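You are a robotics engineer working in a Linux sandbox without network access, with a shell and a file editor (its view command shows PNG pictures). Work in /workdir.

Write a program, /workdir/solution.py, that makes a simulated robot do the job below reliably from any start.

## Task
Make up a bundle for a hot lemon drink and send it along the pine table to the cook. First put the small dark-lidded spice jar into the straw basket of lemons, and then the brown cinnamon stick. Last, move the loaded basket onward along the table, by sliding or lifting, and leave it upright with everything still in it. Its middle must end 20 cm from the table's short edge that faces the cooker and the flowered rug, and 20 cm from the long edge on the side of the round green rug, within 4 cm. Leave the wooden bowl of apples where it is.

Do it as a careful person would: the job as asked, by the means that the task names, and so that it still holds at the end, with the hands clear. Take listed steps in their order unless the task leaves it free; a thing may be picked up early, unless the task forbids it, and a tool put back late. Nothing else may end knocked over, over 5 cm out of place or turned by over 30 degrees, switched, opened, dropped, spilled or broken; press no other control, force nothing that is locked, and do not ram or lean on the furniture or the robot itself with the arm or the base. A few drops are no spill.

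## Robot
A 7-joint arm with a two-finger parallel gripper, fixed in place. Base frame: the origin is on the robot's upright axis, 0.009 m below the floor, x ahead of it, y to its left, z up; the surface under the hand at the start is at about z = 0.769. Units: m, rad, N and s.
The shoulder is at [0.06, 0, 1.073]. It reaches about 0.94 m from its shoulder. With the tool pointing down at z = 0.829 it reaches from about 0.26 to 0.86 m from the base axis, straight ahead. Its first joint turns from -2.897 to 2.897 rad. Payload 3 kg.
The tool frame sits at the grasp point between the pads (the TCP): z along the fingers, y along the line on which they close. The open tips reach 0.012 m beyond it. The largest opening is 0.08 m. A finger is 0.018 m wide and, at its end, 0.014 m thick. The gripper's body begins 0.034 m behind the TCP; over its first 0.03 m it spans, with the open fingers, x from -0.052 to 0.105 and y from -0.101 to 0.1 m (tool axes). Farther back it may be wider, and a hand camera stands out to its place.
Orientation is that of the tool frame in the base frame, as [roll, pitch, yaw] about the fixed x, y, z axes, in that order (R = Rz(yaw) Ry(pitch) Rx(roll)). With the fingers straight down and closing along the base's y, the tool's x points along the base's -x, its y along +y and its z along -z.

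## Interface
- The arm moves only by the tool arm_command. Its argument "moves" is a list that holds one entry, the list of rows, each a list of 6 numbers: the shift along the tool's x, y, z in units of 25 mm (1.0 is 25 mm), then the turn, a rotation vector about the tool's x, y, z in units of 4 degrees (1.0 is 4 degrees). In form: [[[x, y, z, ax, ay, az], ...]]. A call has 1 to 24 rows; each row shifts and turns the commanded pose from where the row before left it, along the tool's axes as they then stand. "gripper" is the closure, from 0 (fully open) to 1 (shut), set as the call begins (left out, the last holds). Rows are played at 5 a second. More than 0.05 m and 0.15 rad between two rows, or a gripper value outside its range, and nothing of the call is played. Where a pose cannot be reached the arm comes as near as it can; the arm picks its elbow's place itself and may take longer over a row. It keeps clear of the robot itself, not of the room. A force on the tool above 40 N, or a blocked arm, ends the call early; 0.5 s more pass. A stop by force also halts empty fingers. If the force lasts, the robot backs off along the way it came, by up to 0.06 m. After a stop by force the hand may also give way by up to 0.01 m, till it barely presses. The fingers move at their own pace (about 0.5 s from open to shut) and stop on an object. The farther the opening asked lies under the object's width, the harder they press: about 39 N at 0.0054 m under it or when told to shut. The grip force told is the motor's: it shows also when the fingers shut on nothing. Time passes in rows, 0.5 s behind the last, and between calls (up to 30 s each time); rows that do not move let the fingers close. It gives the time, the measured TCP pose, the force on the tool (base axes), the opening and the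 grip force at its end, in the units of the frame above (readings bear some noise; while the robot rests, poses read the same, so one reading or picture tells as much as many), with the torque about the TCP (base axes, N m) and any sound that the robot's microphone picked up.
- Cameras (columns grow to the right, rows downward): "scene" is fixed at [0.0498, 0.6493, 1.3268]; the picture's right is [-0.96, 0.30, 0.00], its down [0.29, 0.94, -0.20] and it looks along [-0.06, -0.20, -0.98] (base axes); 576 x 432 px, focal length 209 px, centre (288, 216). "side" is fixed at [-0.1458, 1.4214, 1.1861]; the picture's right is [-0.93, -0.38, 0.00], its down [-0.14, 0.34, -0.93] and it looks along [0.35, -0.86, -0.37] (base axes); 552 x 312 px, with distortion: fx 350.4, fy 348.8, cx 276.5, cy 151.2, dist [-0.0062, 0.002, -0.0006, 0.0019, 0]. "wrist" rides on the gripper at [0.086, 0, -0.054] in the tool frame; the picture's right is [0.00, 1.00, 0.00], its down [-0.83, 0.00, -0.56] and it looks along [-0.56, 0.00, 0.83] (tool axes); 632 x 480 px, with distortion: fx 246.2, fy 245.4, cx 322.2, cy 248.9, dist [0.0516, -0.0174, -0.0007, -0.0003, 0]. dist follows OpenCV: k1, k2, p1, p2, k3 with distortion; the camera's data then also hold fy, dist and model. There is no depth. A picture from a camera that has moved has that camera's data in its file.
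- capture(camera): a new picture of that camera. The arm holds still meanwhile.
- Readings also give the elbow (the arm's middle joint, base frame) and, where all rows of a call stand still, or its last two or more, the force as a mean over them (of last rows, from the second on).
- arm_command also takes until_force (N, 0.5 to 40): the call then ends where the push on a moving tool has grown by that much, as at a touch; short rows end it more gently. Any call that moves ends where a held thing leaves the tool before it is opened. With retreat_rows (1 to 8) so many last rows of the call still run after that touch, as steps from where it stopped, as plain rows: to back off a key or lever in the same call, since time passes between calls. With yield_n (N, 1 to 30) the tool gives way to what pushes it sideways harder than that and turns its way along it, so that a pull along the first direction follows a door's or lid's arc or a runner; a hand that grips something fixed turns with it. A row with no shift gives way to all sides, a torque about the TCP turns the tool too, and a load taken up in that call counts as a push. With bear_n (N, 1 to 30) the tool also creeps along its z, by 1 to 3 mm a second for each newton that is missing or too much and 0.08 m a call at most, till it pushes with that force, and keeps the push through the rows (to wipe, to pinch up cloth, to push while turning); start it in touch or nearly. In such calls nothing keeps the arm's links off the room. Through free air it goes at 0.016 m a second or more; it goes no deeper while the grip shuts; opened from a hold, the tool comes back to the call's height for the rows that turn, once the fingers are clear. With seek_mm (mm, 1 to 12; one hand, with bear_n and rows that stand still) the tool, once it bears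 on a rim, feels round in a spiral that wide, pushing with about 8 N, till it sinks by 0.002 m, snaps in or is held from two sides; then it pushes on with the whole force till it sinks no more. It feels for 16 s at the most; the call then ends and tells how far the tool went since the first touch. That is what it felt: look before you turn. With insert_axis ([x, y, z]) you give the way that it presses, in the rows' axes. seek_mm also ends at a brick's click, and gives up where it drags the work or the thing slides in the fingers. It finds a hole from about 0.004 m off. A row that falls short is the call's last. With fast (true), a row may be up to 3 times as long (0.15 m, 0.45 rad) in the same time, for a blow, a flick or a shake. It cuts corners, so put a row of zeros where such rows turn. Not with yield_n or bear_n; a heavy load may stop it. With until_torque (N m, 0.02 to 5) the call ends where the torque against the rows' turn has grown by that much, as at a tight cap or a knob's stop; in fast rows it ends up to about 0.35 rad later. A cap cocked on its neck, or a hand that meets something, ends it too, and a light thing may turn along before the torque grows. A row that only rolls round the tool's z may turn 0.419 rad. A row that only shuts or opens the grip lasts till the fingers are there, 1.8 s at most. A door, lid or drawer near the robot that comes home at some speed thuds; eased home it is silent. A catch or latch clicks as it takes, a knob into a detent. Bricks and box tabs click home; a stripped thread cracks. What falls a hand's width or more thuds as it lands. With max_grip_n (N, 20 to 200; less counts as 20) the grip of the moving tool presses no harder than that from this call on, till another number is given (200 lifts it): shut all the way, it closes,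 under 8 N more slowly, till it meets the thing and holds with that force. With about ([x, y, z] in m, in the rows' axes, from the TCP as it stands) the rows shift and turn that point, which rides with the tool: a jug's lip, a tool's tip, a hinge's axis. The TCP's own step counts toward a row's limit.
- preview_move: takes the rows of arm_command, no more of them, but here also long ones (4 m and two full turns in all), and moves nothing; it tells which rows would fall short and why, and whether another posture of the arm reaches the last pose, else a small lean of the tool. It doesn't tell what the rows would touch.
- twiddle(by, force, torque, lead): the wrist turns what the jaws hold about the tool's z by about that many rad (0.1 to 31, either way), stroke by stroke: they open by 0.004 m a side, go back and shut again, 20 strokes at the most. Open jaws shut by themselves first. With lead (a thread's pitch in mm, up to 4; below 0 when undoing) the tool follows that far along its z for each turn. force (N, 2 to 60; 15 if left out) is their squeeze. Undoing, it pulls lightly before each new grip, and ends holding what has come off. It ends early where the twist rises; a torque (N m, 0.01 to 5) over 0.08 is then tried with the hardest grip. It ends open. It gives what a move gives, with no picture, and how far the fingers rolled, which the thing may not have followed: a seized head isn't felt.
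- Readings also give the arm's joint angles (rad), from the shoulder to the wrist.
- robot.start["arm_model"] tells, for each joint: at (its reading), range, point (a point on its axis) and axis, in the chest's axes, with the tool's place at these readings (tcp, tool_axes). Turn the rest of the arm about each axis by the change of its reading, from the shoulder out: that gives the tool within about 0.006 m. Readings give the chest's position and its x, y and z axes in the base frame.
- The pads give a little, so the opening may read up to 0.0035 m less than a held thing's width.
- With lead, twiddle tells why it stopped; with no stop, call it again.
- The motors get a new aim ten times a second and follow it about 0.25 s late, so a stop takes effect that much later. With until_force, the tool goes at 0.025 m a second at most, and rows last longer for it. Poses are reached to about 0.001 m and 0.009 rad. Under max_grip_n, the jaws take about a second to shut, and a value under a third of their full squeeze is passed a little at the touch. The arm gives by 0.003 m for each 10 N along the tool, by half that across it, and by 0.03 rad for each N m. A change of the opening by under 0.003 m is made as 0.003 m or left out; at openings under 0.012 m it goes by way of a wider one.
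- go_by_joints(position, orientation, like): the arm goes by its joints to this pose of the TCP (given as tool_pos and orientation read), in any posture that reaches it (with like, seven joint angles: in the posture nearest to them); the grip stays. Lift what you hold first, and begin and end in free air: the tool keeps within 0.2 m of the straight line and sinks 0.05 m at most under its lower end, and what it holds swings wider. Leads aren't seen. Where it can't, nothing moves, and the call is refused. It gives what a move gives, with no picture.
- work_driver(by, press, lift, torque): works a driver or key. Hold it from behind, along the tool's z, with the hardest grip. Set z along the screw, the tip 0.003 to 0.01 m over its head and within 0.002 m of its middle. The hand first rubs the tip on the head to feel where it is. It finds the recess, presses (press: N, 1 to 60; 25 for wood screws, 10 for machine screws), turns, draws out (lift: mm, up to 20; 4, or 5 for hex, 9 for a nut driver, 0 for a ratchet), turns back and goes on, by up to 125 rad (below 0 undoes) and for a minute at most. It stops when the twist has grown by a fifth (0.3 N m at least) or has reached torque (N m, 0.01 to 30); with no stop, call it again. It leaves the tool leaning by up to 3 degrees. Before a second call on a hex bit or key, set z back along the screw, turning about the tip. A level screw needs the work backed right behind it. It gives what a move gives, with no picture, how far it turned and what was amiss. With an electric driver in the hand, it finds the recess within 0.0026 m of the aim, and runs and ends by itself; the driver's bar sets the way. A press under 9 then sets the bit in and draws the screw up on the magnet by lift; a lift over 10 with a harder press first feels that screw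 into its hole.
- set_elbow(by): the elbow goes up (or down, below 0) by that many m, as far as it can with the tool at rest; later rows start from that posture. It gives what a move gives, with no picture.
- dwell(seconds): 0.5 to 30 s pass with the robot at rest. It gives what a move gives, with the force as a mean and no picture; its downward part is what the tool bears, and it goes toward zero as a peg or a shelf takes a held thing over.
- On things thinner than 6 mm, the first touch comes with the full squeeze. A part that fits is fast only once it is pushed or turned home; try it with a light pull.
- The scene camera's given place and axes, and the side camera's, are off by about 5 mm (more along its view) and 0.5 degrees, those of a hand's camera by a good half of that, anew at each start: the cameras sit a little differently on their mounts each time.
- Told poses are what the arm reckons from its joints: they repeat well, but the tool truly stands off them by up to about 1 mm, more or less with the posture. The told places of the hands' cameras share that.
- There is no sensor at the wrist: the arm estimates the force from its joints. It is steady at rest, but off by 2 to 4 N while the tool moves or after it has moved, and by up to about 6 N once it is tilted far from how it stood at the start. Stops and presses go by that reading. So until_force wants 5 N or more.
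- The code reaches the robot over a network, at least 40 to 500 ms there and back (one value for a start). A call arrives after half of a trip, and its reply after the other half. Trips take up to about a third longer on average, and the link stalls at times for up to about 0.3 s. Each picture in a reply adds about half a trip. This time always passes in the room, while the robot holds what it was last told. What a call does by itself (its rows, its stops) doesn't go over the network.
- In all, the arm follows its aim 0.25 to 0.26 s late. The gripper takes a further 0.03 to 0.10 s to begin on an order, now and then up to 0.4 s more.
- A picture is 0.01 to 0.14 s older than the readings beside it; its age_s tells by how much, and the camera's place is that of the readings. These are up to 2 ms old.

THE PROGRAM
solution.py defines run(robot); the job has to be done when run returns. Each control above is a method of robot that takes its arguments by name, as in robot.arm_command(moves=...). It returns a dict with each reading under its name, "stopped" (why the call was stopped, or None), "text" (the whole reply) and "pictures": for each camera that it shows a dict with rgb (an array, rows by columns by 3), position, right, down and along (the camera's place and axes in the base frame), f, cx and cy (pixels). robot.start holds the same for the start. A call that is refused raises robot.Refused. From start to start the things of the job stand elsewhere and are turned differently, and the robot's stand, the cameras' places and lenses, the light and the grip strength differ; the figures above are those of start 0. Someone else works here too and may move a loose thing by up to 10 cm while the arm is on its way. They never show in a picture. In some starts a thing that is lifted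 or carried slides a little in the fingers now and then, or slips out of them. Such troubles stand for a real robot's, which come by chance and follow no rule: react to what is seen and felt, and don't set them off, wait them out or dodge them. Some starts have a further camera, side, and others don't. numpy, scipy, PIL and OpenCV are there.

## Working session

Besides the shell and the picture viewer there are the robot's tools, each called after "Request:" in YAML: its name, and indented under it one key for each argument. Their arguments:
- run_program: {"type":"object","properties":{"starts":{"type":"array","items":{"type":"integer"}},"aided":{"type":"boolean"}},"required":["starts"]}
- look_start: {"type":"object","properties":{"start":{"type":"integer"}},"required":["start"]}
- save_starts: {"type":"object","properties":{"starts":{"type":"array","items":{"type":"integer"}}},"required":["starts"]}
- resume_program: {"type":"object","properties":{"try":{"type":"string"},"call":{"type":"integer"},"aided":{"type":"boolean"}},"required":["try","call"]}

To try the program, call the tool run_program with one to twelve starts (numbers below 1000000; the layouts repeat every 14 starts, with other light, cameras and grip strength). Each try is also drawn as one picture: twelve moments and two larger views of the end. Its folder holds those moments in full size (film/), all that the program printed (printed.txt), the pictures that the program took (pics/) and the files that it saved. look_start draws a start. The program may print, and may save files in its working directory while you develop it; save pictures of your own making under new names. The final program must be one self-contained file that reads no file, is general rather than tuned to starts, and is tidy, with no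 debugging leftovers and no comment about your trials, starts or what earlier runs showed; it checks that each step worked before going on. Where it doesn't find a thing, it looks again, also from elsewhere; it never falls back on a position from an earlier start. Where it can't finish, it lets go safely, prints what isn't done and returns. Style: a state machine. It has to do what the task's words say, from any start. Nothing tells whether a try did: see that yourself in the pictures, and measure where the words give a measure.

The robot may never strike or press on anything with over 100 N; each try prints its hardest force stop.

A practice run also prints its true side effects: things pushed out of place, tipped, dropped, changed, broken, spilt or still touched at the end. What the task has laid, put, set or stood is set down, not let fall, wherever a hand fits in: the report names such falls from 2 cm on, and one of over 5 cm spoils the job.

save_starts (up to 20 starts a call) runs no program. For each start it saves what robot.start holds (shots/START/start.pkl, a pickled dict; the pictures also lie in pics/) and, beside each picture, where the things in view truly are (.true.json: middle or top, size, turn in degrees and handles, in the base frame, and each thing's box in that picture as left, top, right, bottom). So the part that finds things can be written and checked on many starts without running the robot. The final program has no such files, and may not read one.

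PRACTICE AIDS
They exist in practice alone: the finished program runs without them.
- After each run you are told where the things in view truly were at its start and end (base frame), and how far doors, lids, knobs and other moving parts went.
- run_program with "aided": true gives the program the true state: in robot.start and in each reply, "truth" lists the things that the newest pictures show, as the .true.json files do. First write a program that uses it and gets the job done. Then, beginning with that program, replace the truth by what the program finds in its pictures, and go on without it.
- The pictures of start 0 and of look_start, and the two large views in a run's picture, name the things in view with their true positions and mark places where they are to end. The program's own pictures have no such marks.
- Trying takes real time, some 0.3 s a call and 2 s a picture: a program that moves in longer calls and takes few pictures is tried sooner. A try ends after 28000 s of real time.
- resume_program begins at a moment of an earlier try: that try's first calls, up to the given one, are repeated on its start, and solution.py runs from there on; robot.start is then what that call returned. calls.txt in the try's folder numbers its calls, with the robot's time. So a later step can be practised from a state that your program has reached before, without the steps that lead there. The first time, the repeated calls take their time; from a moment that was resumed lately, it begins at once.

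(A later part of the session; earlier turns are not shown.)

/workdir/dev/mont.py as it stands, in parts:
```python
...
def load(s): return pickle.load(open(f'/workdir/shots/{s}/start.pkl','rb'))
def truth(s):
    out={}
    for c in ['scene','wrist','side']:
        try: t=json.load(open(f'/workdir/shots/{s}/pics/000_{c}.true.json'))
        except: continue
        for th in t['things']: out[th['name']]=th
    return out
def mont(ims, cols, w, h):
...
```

View /workdir/tmp/m_scene0.png

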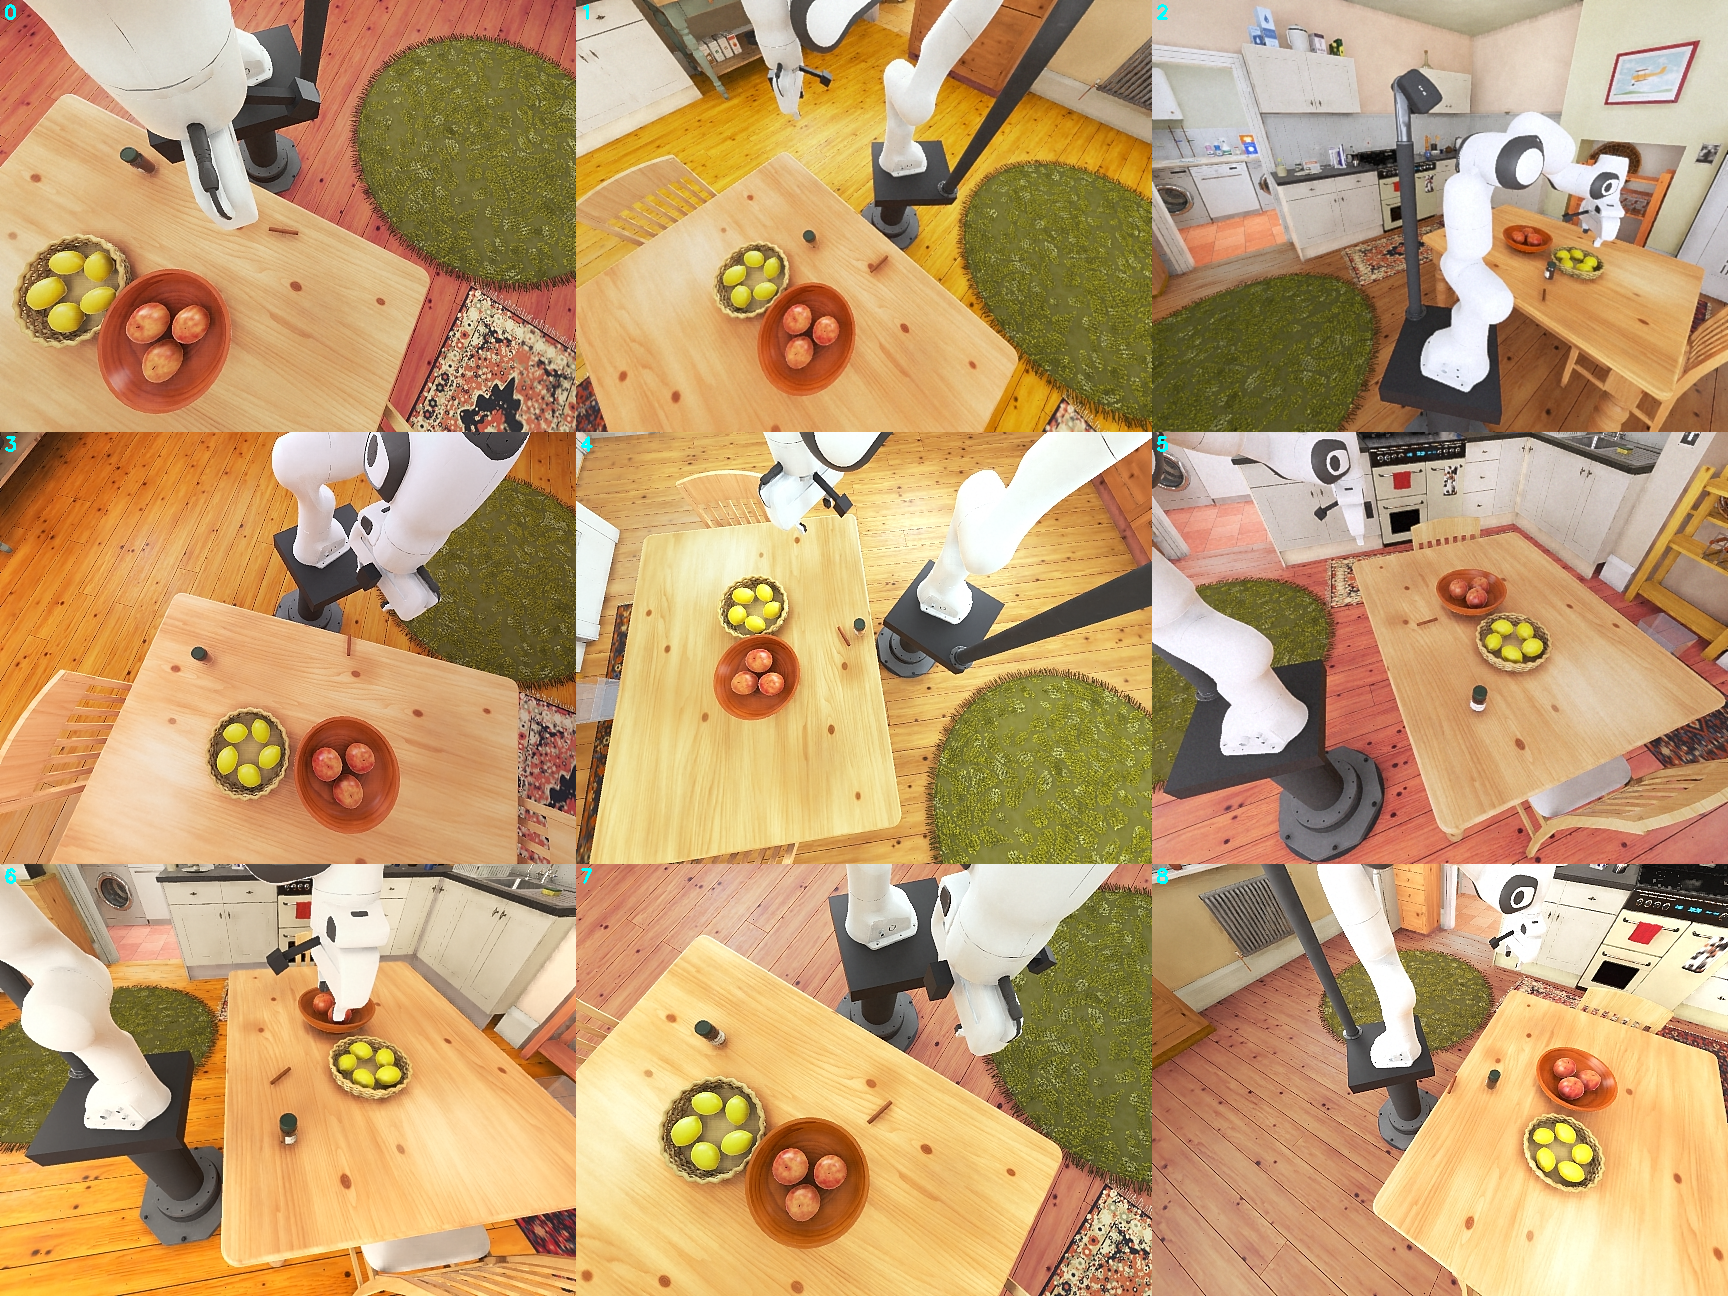

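View /workdir/tmp/m_scene1.png

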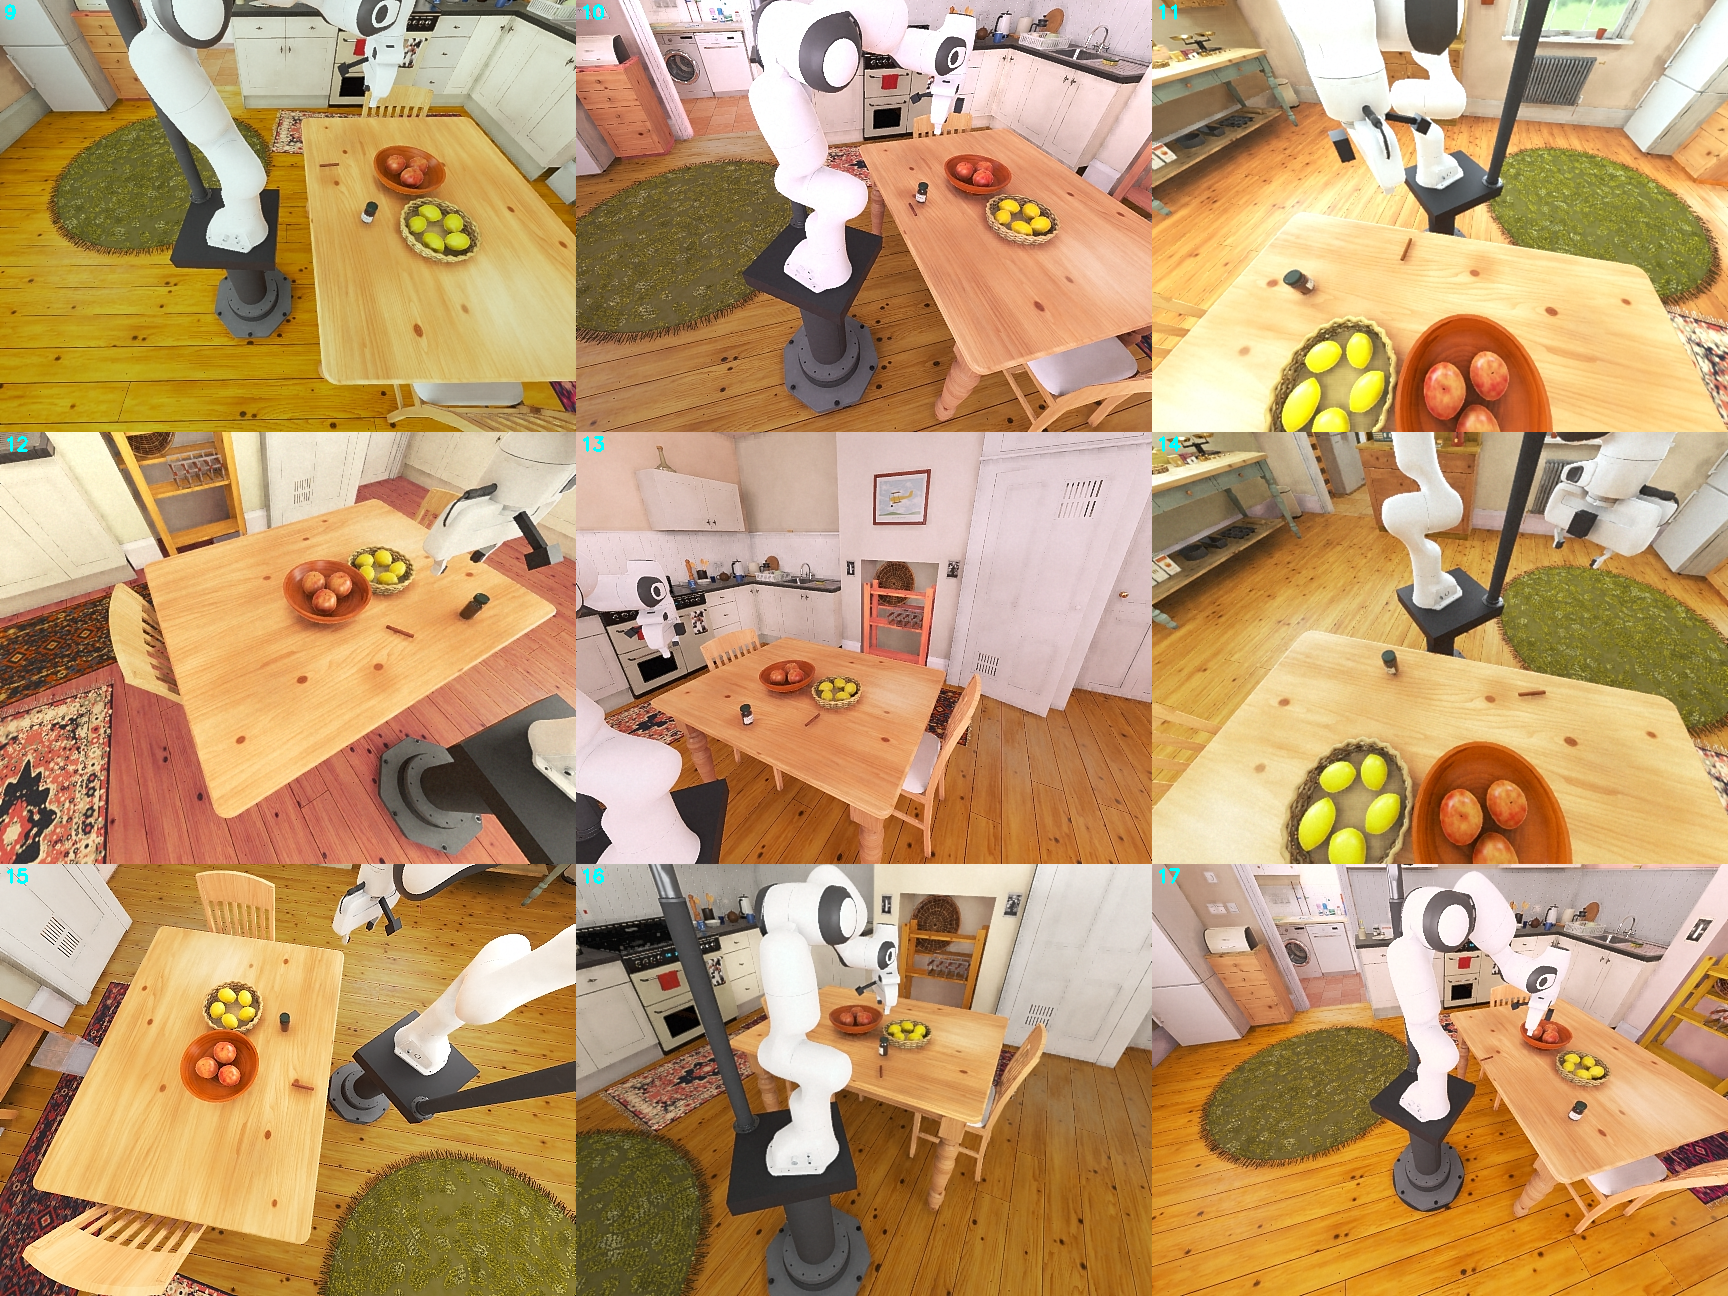

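View /workdir/tmp/m_wrist0.png

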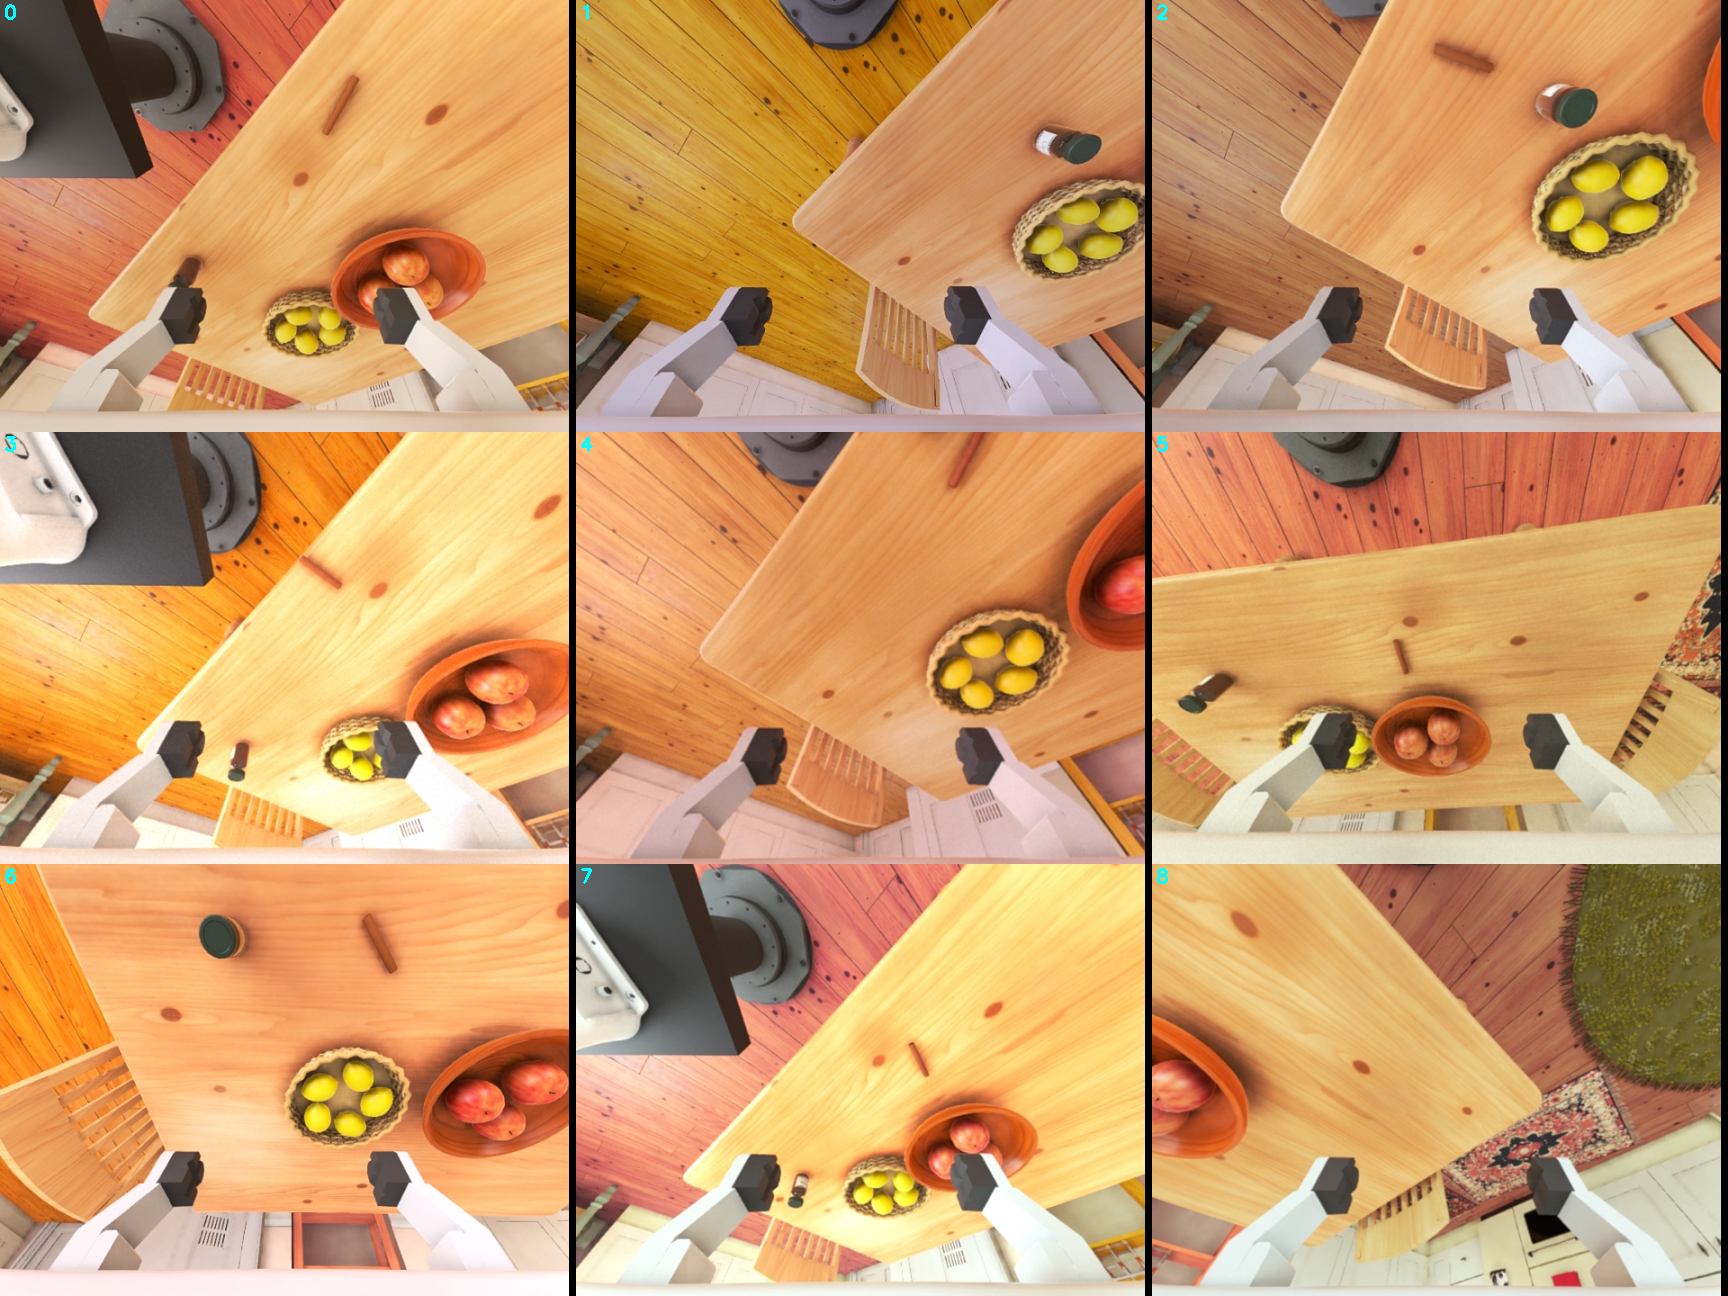

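View /workdir/tmp/m_side0.png

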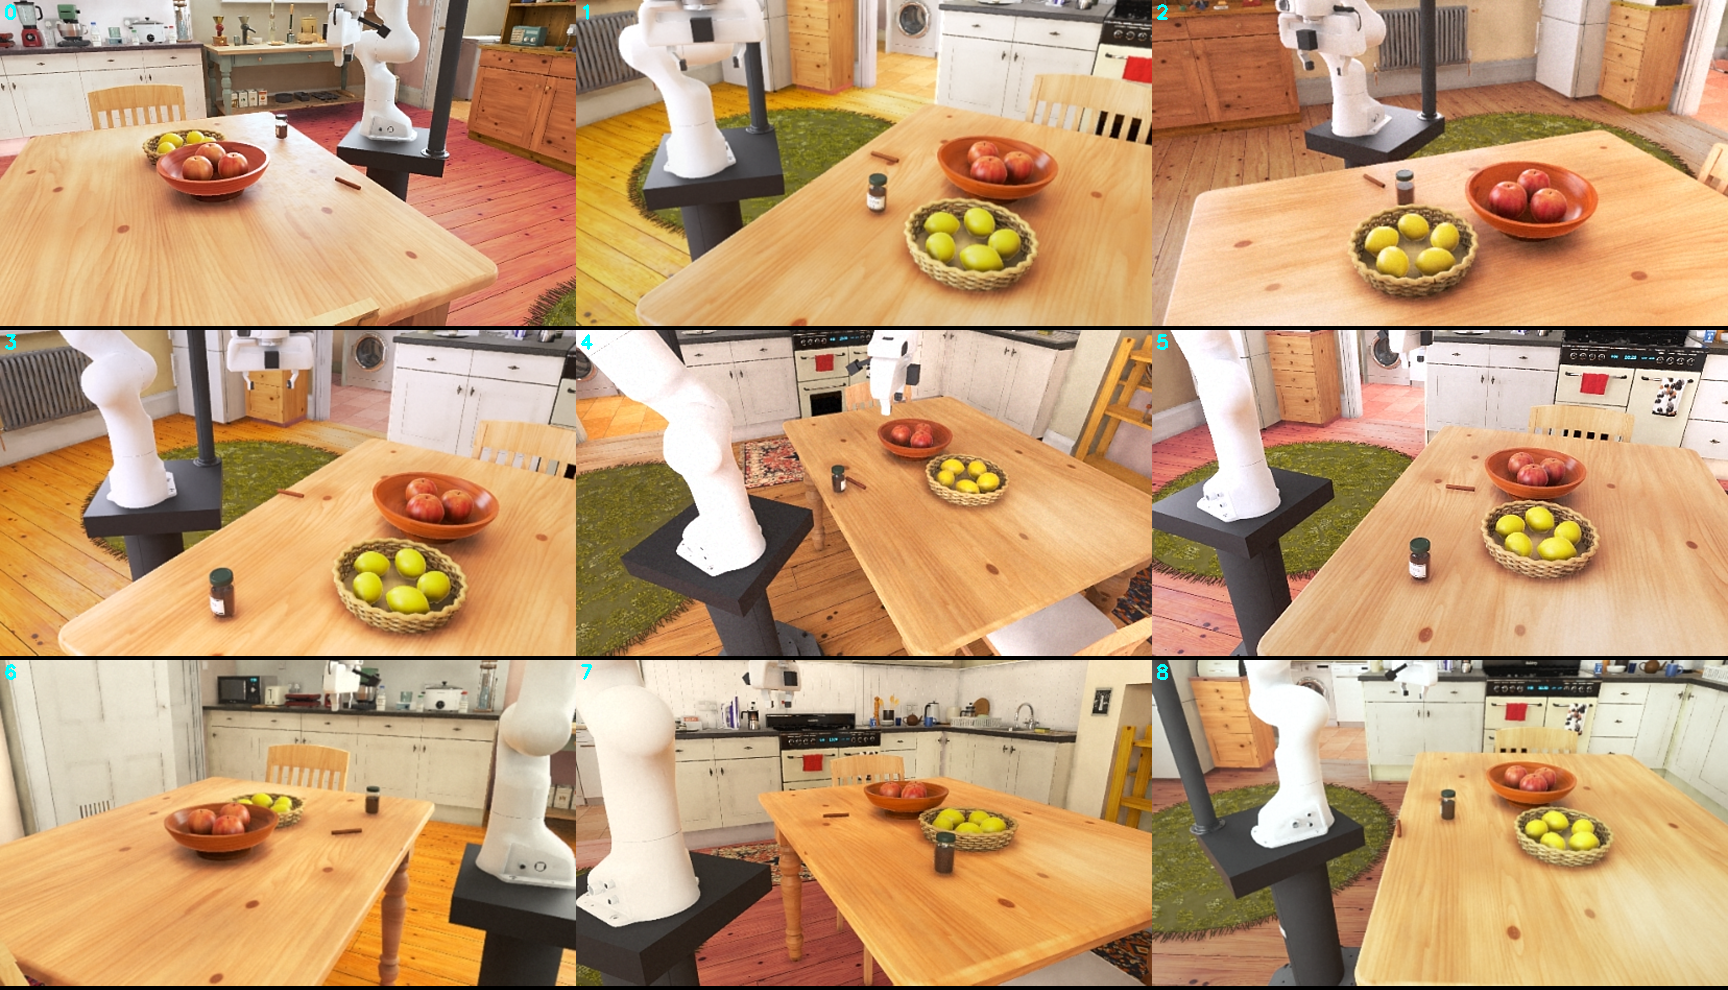

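```bash
cd /workdir; cat > dev/base.py <<'E'
import numpy as np, cv2, json, pickle, time
from scipy.spatial.transform import Rotation as Rot
DOWN=np.diag([-1.,1.,-1.])
def tool_rot(yaw,pitch=0.):
    return Rot.from_euler('z',yaw).as_matrix()@DOWN@Rot.from_euler('y',pitch).as_matrix()
class Arm:
    def __init__(s,robot):
        s.r=robot; s.last=robot.start; s.truth={}
        s.note(robot.start)
    def note(s,rep):
        if 'tool_pos' in rep: s.last=rep
        for t in rep.get('truth',[]) or []:
            if isinstance(t,dict): s.truth[t['name']]=t
        return rep
    @property
    def p(s): return np.array(s.last['tool_pos'])
    @property
    def R(s): return Rot.from_euler('xyz',s.last['orientation']).as_matrix()
    def rows(s,p,R,step=.045,turn=.14):
        p0,R0=s.p,s.R
        rv=Rot.from_matrix(R0.T@R).as_rotvec()
        n=max(1,int(np.ceil(max(np.linalg.norm(p-p0)/step,np.linalg.norm(rv)/turn))))
        out=[]
        for i in range(n):
            Ri=R0@Rot.from_rotvec(rv*i/n).as_matrix()
            out.append([*map(float,Ri.T@(p-p0)/n/.025),*map(float,np.degrees(rv/n)/4)])
        return out
    def move(s,p,R=None,step=.045,turn=.14,**kw):
        p=np.array(p,float); R=s.R if R is None else R
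        rows=s.rows(p,R,step,turn)
        for i in range(0,len(rows),24):
            rep=s.note(s.r.arm_command(moves=[rows[i:i+24]],**kw))
            if rep['stopped']: print('STOP',rep['stopped']); break
        print('move',p.round(4),'err',(s.p-p).round(4),'rot',np.linalg.norm(Rot.from_matrix(s.R.T@R).as_rotvec()).round(3),'F',rep['force'],'M',rep['moment'],'open',rep['opening'],rep['grasp_force'],'t',rep['time_s'])
        return rep
    def grip(s,opening,n=1,**kw):
        rep=s.note(s.r.arm_command(moves=[[[0]*6]*n],gripper=float(np.clip(1-opening/.08,0,1)),**kw))
        print('grip',opening,rep['opening'],rep['grasp_force'],rep['force'],rep['stopped'],rep['tool_pos'])
        return rep
    def cap(s,c='wrist'):
        return s.note(s.r.capture(camera=c))
def az(p): return np.arctan2(p[1],p[0]-.06)
E
cat dev/base.py - > solution.py <<'E'
def run(robot):
    a=Arm(robot)
    print(robot.start.get('truth'))
    T=a.truth
    b=np.array(T['straw basket']['centre']); z=T['pine table']['top'][2]
    rep=a.move(a.p+[0,0,.1]); print(rep['text']); print(list(rep), list(rep['pictures']))
    for th in [100,65,30,-5]:
        t=np.radians(th)
        rep=a.move([.06+.42*np.cos(t),.42*np.sin(t),1.25],tool_rot(t)); print(rep['joint angles'])
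        rep=a.cap()
    print(rep['text'],list(rep))
    t=az(b); d=np.array([np.cos(t),np.sin(t),0])
    a.move([*(b-.05*d)[:2],z+.25],tool_rot(t)); rep=a.cap(); print(rep['truth'])
    pv=robot.preview_move(moves=[a.rows(np.array([*(b+.2*d)[:2],z+.25]),tool_rot(t),1,1)]); print({k:v for k,v in pv.items() if k!='truth'})
    pv=robot.preview_move(moves=[a.rows(np.array([*(b-.2*d)[:2],z+.25]),tool_rot(t),1,1)]); print({k:v for k,v in pv.items() if k!='truth'})
    a.move([*(b+.0*d)[:2],z+.16],tool_rot(t)); rep=a.cap(); print(rep['truth']); print(rep['joint angles'])
    a.cap('side'); a.cap('scene')
    a.move([*(b-.1*d)[:2],z+.2],tool_rot(t+np.pi/2)); rep=a.cap()
    a.cap('side'); a.cap('scene')
    a.move([*(b-.08*d)[:2],z+.2],tool_rot(t+np.pi*.99)); rep=a.cap(); print(rep['joint angles'])
    for n in ['cloves jar','cinnamon quill']:
        c=np.array(T[n]['centre']); t=az(c)
        a.move([*c[:2],z+.25],tool_rot(t+1.2))
        a.move([*c[:2],z+.15],tool_rot(t)); a.cap()
    a.cap('side')
    a.move([*c[:2],z+.05],tool_rot(t+np.pi/2)); a.cap();a.cap('side')
E
```

```text
(no output)
```

Request:
run_program:
  starts: [0]
  aided: true

```text
start 0: the program crashed; ended at 21 s after 15 calls; force stops 0; side effects: none; picture: runs/002_start0/film.png
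truly, at the start (base frame, m): cloves jar middle [0.349, 0.284, 0.812], turned 106.0 degrees; straw basket middle [0.554, 0.555, 0.796], turned 45.0 degrees; cinnamon quill middle [0.038, 0.572, 0.775], turned -116.0 degrees; pine table top [0.25, 0.489, 0.769], turned 45.0 degrees; red apple middle [0.29, 0.714, 0.836], turned -175.0 degrees; red apple middle [0.376, 0.683, 0.838], turned -45.0 degrees; teak fruit bowl middle [0.341, 0.718, 0.813], turned 45.0 degrees
truly, at the end (base frame, m): cloves jar middle [0.349, 0.284, 0.812], turned 106.0 degrees; straw basket middle [0.554, 0.555, 0.796], turned 45.0 degrees; cinnamon quill middle [0.038, 0.572, 0.775], turned -116.0 degrees; pine table top [0.25, 0.489, 0.769], turned 45.0 degrees; lemon middle [0.621, 0.547, 0.803], turned 48.0 degrees; lemon middle [0.505, 0.6, 0.802], turned -168.0 degrees; lemon middle [0.567, 0.49, 0.801], turned -24.0 degrees; lemon middle [0.581, 0.616, 0.801], turned 120.0 degrees; lemon middle [0.495, 0.523, 0.801], turned -96.0 degrees; red apple middle [0.376, 0.683, 0.838], turned -45.0 degrees; teak fruit bowl middle [0.341, 0.718, 0.813], turned 45.0 degrees; red apple middle [0.362, 0.763, 0.836], turned 65.0 degrees; red apple middle [0.29, 0.714, 0.836], turned -175.0 degrees
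w is in reach', 'every row is in reach': '', 'pictures': {}}
move [0.554 0.555 0.929] err [-0.0008  0.0007 -0.0001] rot 0.004 F [-0.6, 0.0, -0.7] M [-0.03, -0.06, 0.02] open 0.08 0.1 t 20.6
[{'name': 'cloves jar', 'centre': [0.349, 0.284, 0.812], 'size': [0.044, 0.044, 0.085], 'yaw': 106.0, 'tilt': 0, 'foot_top_z': [0.769, 0.854]}, {'name': 'straw basket', 'centre': [0.554, 0.555, 0.796], 'size': [0.249, 0.237, 0.052], 'yaw': 45.0, 'tilt': 0, 'foot_top_z': [0.769, 0.822]}, {'name': 'cinnamon quill', 'centre': [0.038, 0.572, 0.775], 'size': [0.011, 0.079, 0.012], 'yaw': -116.0, 'tilt': 0, 'foot_top_z': [0.769, 0.781]}, {'name': 'pine table', 'top': [0.25, 0.489, 0.769], 'size': [0.3, 1.04], 'yaw': 45.0}, {'name': 'lemon', 'centre': [0.621, 0.547, 0.803], 'size': [0.081, 0.058, 0.058], 'yaw': 48.0, 'tilt': 0, 'foot_top_z': [0.774, 0.832]}, {'name': 'lemon', 'centre': [0.505, 0.6, 0.802], 'size': [0.079, 0.056, 0.056], 'yaw': -168.0, 'tilt': 0, 'foot_top_z': [0.774, 0.83]}, {'name': 'lemon', 'centre': [0.567, 0.49, 0.801], 'size': [0.078, 0.056, 0.054], 'yaw': -24.0, 'tilt': 0, 'foot_top_z': [0.774, 0.828]}, {'name': 'lemon', 'centre': [0.581, 0.616, 0.801], 'size': [0.078, 0.056, 0.054], 'yaw': 120.0, 'tilt': 0, 'foot_top_z': [0.774, 0.828]}, {'name': 'lemon', 'centre': [0.495, 0.523, 0.801], 'size': [0.076, 0.054, 0.053], 'yaw': -96.0, 'tilt': 0, 'foot_top_z': [0.774, 0.827]}, {'name': 'red apple', 'centre': [0.376, 0.683, 0.838], 'size': [0.079, 0.077, 0.067], 'yaw': -45.0, 'tilt': 0, 'foot_top_z': [0.804, 0.871]}, {'name': 'teak fruit bowl', 'centre': [0.341, 0.718, 0.813], 'size': [0.274, 0.274, 0.088], 'yaw': 45.0, 'tilt': 0, 'foot_top_z': [0.769, 0.857]}, {'name': 'red apple', 'centre': [0.362, 0.763, 0.836], 'size': [0.074, 0.072, 0.063], 'yaw': 65.0, 'tilt': 0, 'foot_top_z':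 [0.804, 0.868]}, {'name': 'red apple', 'centre': [0.29, 0.714, 0.836], 'size': [0.074, 0.07, 0.063], 'yaw': -175.0, 'tilt': 0, 'foot_top_z': [0.804, 0.868]}]
Traceback (most recent call last):
  File "solution.py", line 58, in run
    a.move([*(b+.0*d)[:2],z+.16],tool_rot(t)); rep=a.cap(); print(rep['truth']); print(rep['joint angles'])
                                                                                       ~~~^^^^^^^^^^^^^^^^
KeyError: 'joint angles'
```

```bash
cd /workdir; cut -c1-700 runs/002_start0/printed.txt; ls runs/002_start0 runs/002_start0/pics; cat runs/002_start0/calls.txt | cut -c1-200
```

```text
[{'name': 'cloves jar', 'centre': [0.349, 0.284, 0.812], 'size': [0.044, 0.044, 0.085], 'yaw': 106.0, 'tilt': 0, 'foot_top_z': [0.769, 0.854]}, {'name': 'straw basket', 'centre': [0.554, 0.555, 0.796], 'size': [0.249, 0.237, 0.052], 'yaw': 45.0, 'tilt': 0, 'foot_top_z': [0.769, 0.822]}, {'name': 'cinnamon quill', 'centre': [0.038, 0.572, 0.775], 'size': [0.011, 0.079, 0.012], 'yaw': -116.0, 'tilt': 0, 'foot_top_z': [0.769, 0.781]}, {'name': 'pine table', 'top': [0.25, 0.489, 0.769], 'size': [0.3, 1.04], 'yaw': 45.0}, {'name': 'red apple', 'centre': [0.29, 0.714, 0.836], 'size': [0.074, 0.07, 0.063], 'yaw': -175.0, 'tilt': 0, 'foot_top_z': [0.804, 0.868]}, {'name': 'red apple', 'centre': [0.3
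move [0.0826 0.5016 1.1819] err [-0.0002 -0.0005  0.0003] rot 0.0 F [-0.8, 0.6, -0.2] M [0.0, 0.0, 0.02] open 0.08 0.1 t 1.3
time_s: 1.3
tool_pos: [0.0824, 0.5011, 1.1822]
orientation: [3.141, 0.0, -3.142]
force: [-0.8, 0.6, -0.2]
moment: [0.0, 0.0, 0.02]
opening: 0.08
grasp_force: 0.1
joint angles: [1.145, -0.206, 0.347, 1.998, 0.072, 1.337, 1.468]
elbow: [0.0391, 0.022, 1.3982]
joints allow a turn about the tool's z of: [0.524, -5.061]
chest position: [-0.0, -0.0, 1.0729]
chest axes: [[1.0, 0.0, 0.0], [0.0, 1.0, -0.0001], [0.0, 0.0001, 1.0]]
['stopped', 'text', 'time_s', 'tool_pos', 'orientation', 'force', 'moment', 'opening', 'grasp_force', 'joint angles', 'elbow', "joints allow a turn about the tool's z of", 'chest position', 'chest axes', 'truth', 'pictures'] []
move [-0.0129  0.4136  1.25  ] err [-0.0001  0.0009 -0.0004] rot 0.005 F [0.8, 0.3, -0.9] M [0.02, 0.12, -0.07] open 0.08 0.1 t 5.0
[1.571, -0.428, 0.134, 2.047, 0.059, 1.52, -0.059]
move [0.2375 0.3806 1.25  ] err [-0.001  -0.0001  0.0006] rot 0.004 F [0.6, 0.5, 0.2] M [-0.04, 0.11, 0.06] open 0.08 0.0 t 7.9
[1.318, -0.436, -0.14, 2.053, -0.059, 1.518, 0.061]
move [0.4237 0.21   1.25  ] err [ 0.0004 -0.0018  0.0003] rot 0.005 F [-1.0, 1.0, 0.2] M [-0.06, 0.0, 0.02] open 0.08 0.1 t 10.3
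[1.028, -0.471, -0.389, 2.046, -0.169, 1.539, 0.162]
move [ 0.4784 -0.0366  1.25  ] err [0.001  0.0012 0.001 ] rot 0.006 F [0.4, 1.0, -0.8] M [-0.03, 0.12, 0.0] open 0.08 0.0 t 13.3
[0.761, -0.562, -0.618, 2.037, -0.318, 1.574, 0.304]
taken ['stopped', 'text', 'taken', 'truth', 'pictures']
move [0.5208 0.5177 1.019 ] err [ 0.0003 -0.0014  0.0006] rot 0.004 F [1.1, -0.1, 0.0] M [-0.02, 0.12, 0.04] open 0.08 0.0 t 17.8
[{'name': 'cloves jar', 'centre': [0.349, 0.284, 0.812], 'size': [0.044, 0.044, 0.085], 'yaw': 106.0, 'tilt': 0, 'foot_top_z': [0.769, 0.854]}, {'name': 'straw basket', 'centre': [0.554, 0.555, 0.796], 'size': [0.249, 0.237, 0.052], 'yaw': 45.0, 'tilt': 0, 'foot_top_z': [0.769, 0.822]}, {'name': 'cinnamon quill', 'centre': [0.038, 0.572, 0.775], 'size': [0.011, 0.079, 0.012], 'yaw': -116.0, 'tilt': 0, 'foot_top_z': [0.769, 0.781]}, {'name': 'pine table', 'top': [0.25, 0.489, 0.769], 'size': [0.3, 1.04], 'yaw': 45.0}, {'name': 'lemon', 'centre': [0.495, 0.523, 0.801], 'size': [0.076, 0.054, 0.053], 'yaw': -96.0, 'tilt': 0, 'foot_top_z': [0.774, 0.827]}, {'name': 'lemon', 'centre': [0.567, 0.4
{'stopped': None, 'text': 'would fall short: row 1 (row 1: the arm is stretched; short by 0.152 m and 0.0 rad; no clear posture reaches the last pose from here)', 'would fall short': 'row 1 (row 1: the arm is stretched; short by 0.152 m and 0.0 rad; no clear posture reaches the last pose from here)', 'pictures': {}}
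{'stopped': None, 'text': 'every row is in reach', 'every row is in reach': '', 'pictures': {}}
move [0.554 0.555 0.929] err [-0.0008  0.0007 -0.0001] rot 0.004 F [-0.6, 0.0, -0.7] M [-0.03, -0.06, 0.02] open 0.08 0.1 t 20.6
[{'name': 'cloves jar', 'centre': [0.349, 0.284, 0.812], 'size': [0.044, 0.044, 0.085], 'yaw': 106.0, 'tilt': 0, 'foot_top_z': [0.769, 0.854]}, {'name': 'straw basket', 'centre': [0.554, 0.555, 0.796], 'size': [0.249, 0.237, 0.052], 'yaw': 45.0, 'tilt': 0, 'foot_top_z': [0.769, 0.822]}, {'name': 'cinnamon quill', 'centre': [0.038, 0.572, 0.775], 'size': [0.011, 0.079, 0.012], 'yaw': -116.0, 'tilt': 0, 'foot_top_z': [0.769, 0.781]}, {'name': 'pine table', 'top': [0.25, 0.489, 0.769], 'size': [0.3, 1.04], 'yaw': 45.0}, {'name': 'lemon', 'centre': [0.621, 0.547, 0.803], 'size': [0.081, 0.058, 0.058], 'yaw': 48.0, 'tilt': 0, 'foot_top_z': [0.774, 0.832]}, {'name': 'lemon', 'centre': [0.505, 0.6,
Traceback (most recent call last):
  File "solution.py", line 58, in run
    a.move([*(b+.0*d)[:2],z+.16],tool_rot(t)); rep=a.cap(); print(rep['truth']); print(rep['joint angles'])
                                                                                       ~~~^^^^^^^^^^^^^^^^
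KeyError: 'joint angles'
runs/002_start0:
calls.txt
film
film.png
pics
printed.txt
solution.py

runs/002_start0/pics:
000_scene.json
000_scene.png
000_side.json
000_side.png
000_wrist.json
000_wrist.png
003_wrist.json
003_wrist.png
006_wrist.json
006_wrist.png
009_wrist.json
009_wrist.png
011_wrist.json
011_wrist.png
014_wrist.json
014_wrist.png
018_wrist.json
018_wrist.png
1 1.3 s arm_command
2 5.0 s arm_command
3 5.2 s capture
4 7.9 s arm_command
5 8.1 s capture
6 10.3 s arm_command
7 10.5 s capture
8 13.3 s arm_command
9 13.5 s capture
10 17.8 s arm_command
11 18.0 s capture
12 18.3 s preview_move
13 18.5 s preview_move
14 20.6 s arm_command
15 20.8 s capture
```

```bash
cd /workdir; cat > dev/show.py <<'E'
import sys,cv2,numpy as np
sys.path.insert(0,'/workdir/dev')
from mont import mont
out,cols,w,h=sys.argv[1],int(sys.argv[2]),int(sys.argv[3]),int(sys.argv[4])
cv2.imwrite(out,mont([('/'.join(f.split('/')[-3::2]).replace('.png',''),cv2.imread(f)) for f in sys.argv[5:]],cols,w,h))
E
python3 dev/show.py tmp/a.png 2 948 720 runs/002_start0/pics/{003,006,014,018}_wrist.png
```

```text
(no output)
```

View /workdir/tmp/a.png

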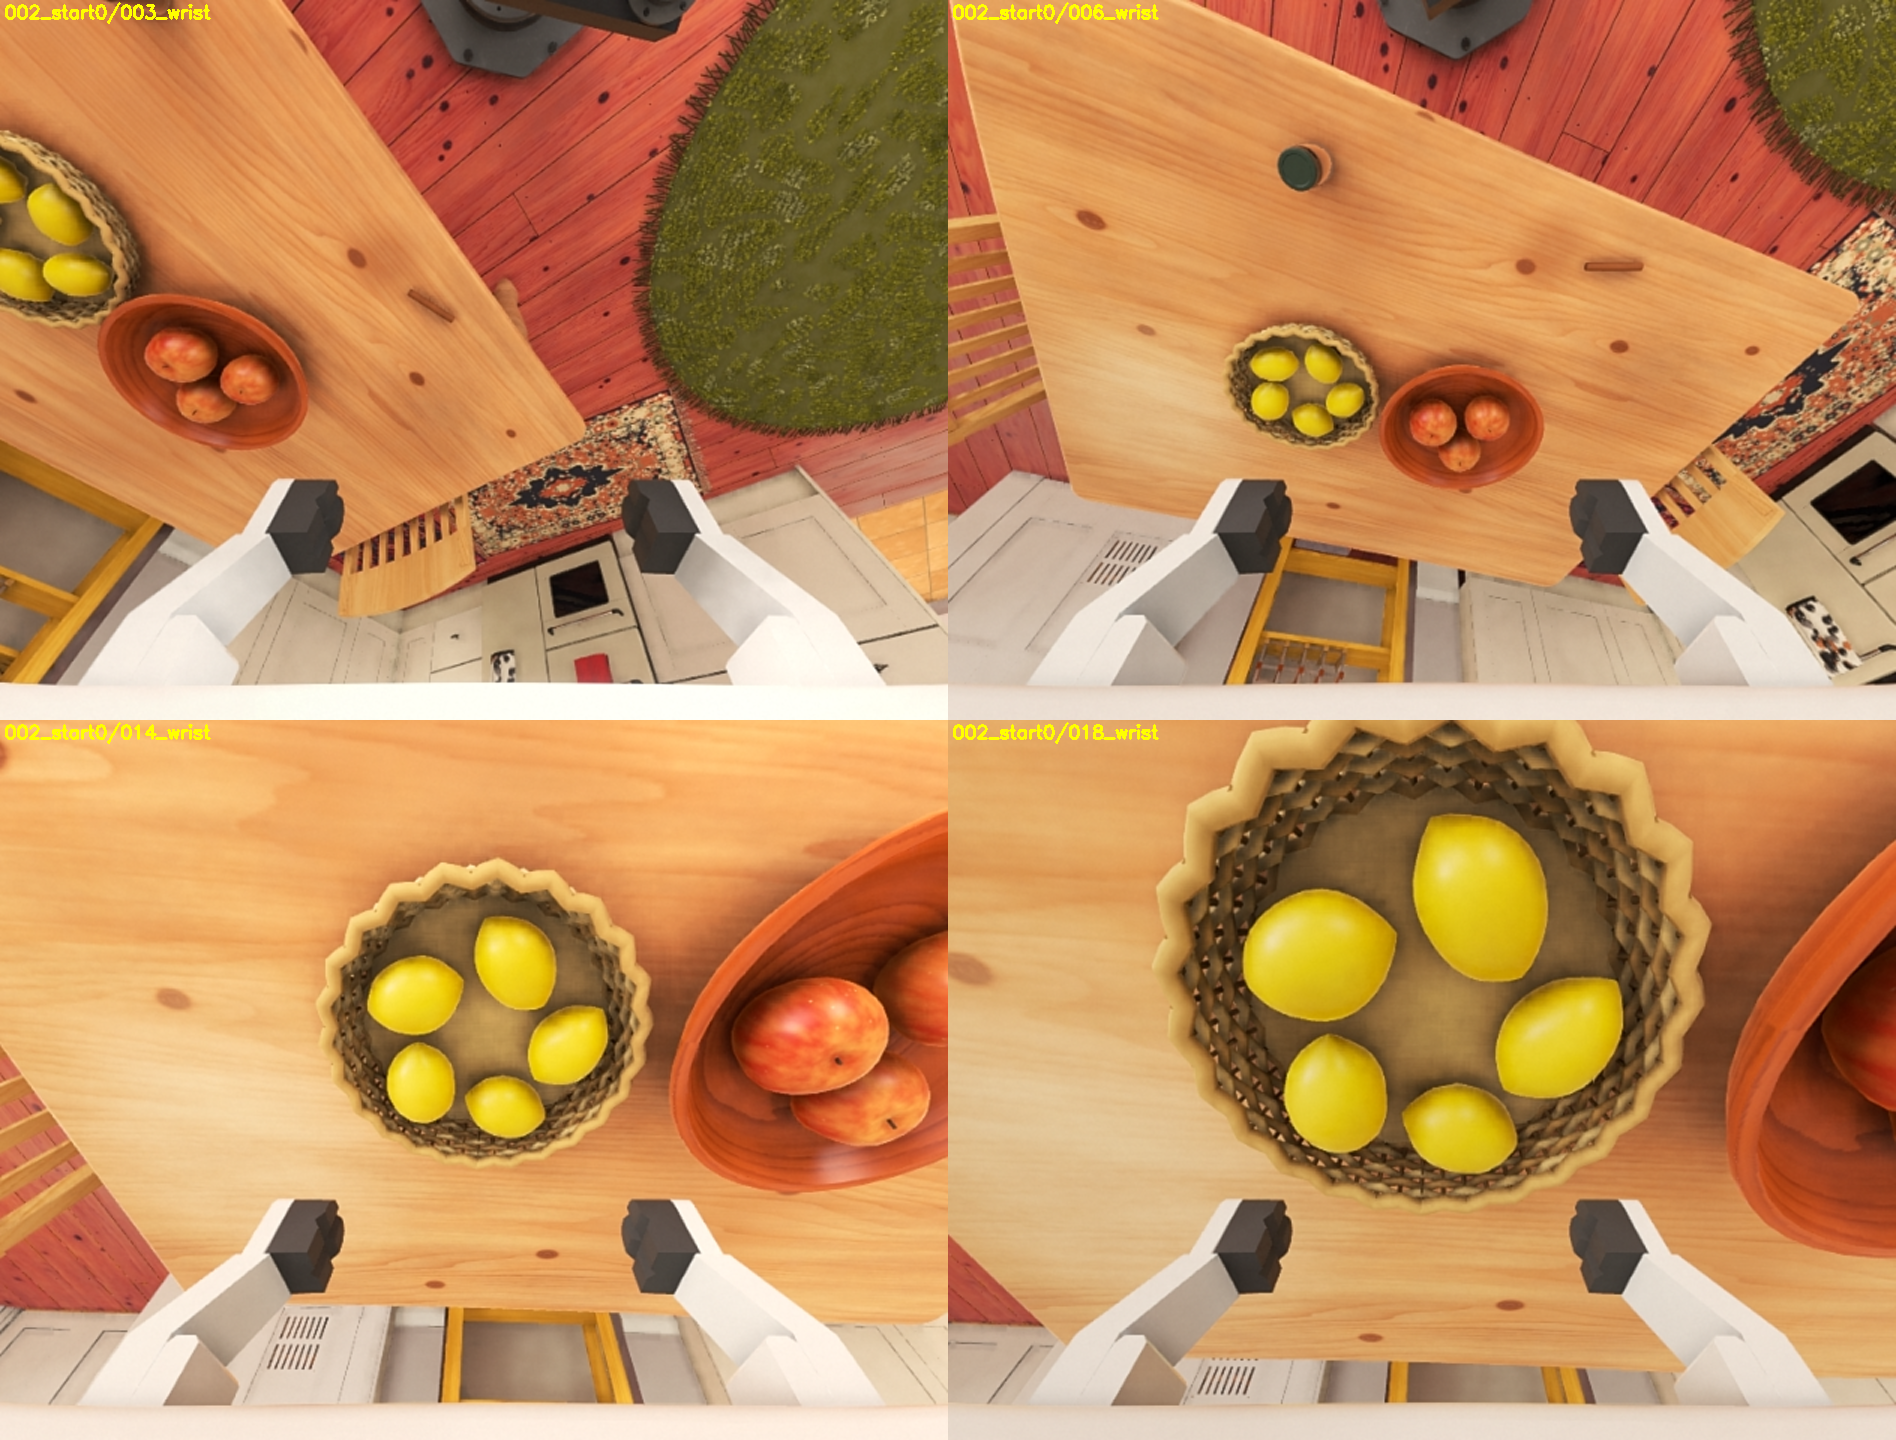

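```bash
cd /workdir; python3 -c "
import sys; sys.path.insert(0,'dev')
from mont import *
L=[(12,'scene',(410,20,576,160)),(14,'scene',(380,10,546,150)),(6,'scene',(250,20,416,160)),(4,'side',(230,0,350,100)),(11,'scene',(150,70,316,210)),(5,'scene',(110,0,250,120))]
ims=[(s,load(s)['pictures'][c]['rgb'][b[1]:b[3],b[0]:b[2]]) for s,c,b in L]
cv2.imwrite('tmp/a.png',mont(ims,3,500,420)[...,::-1])
"
```

```text
(no output)
```

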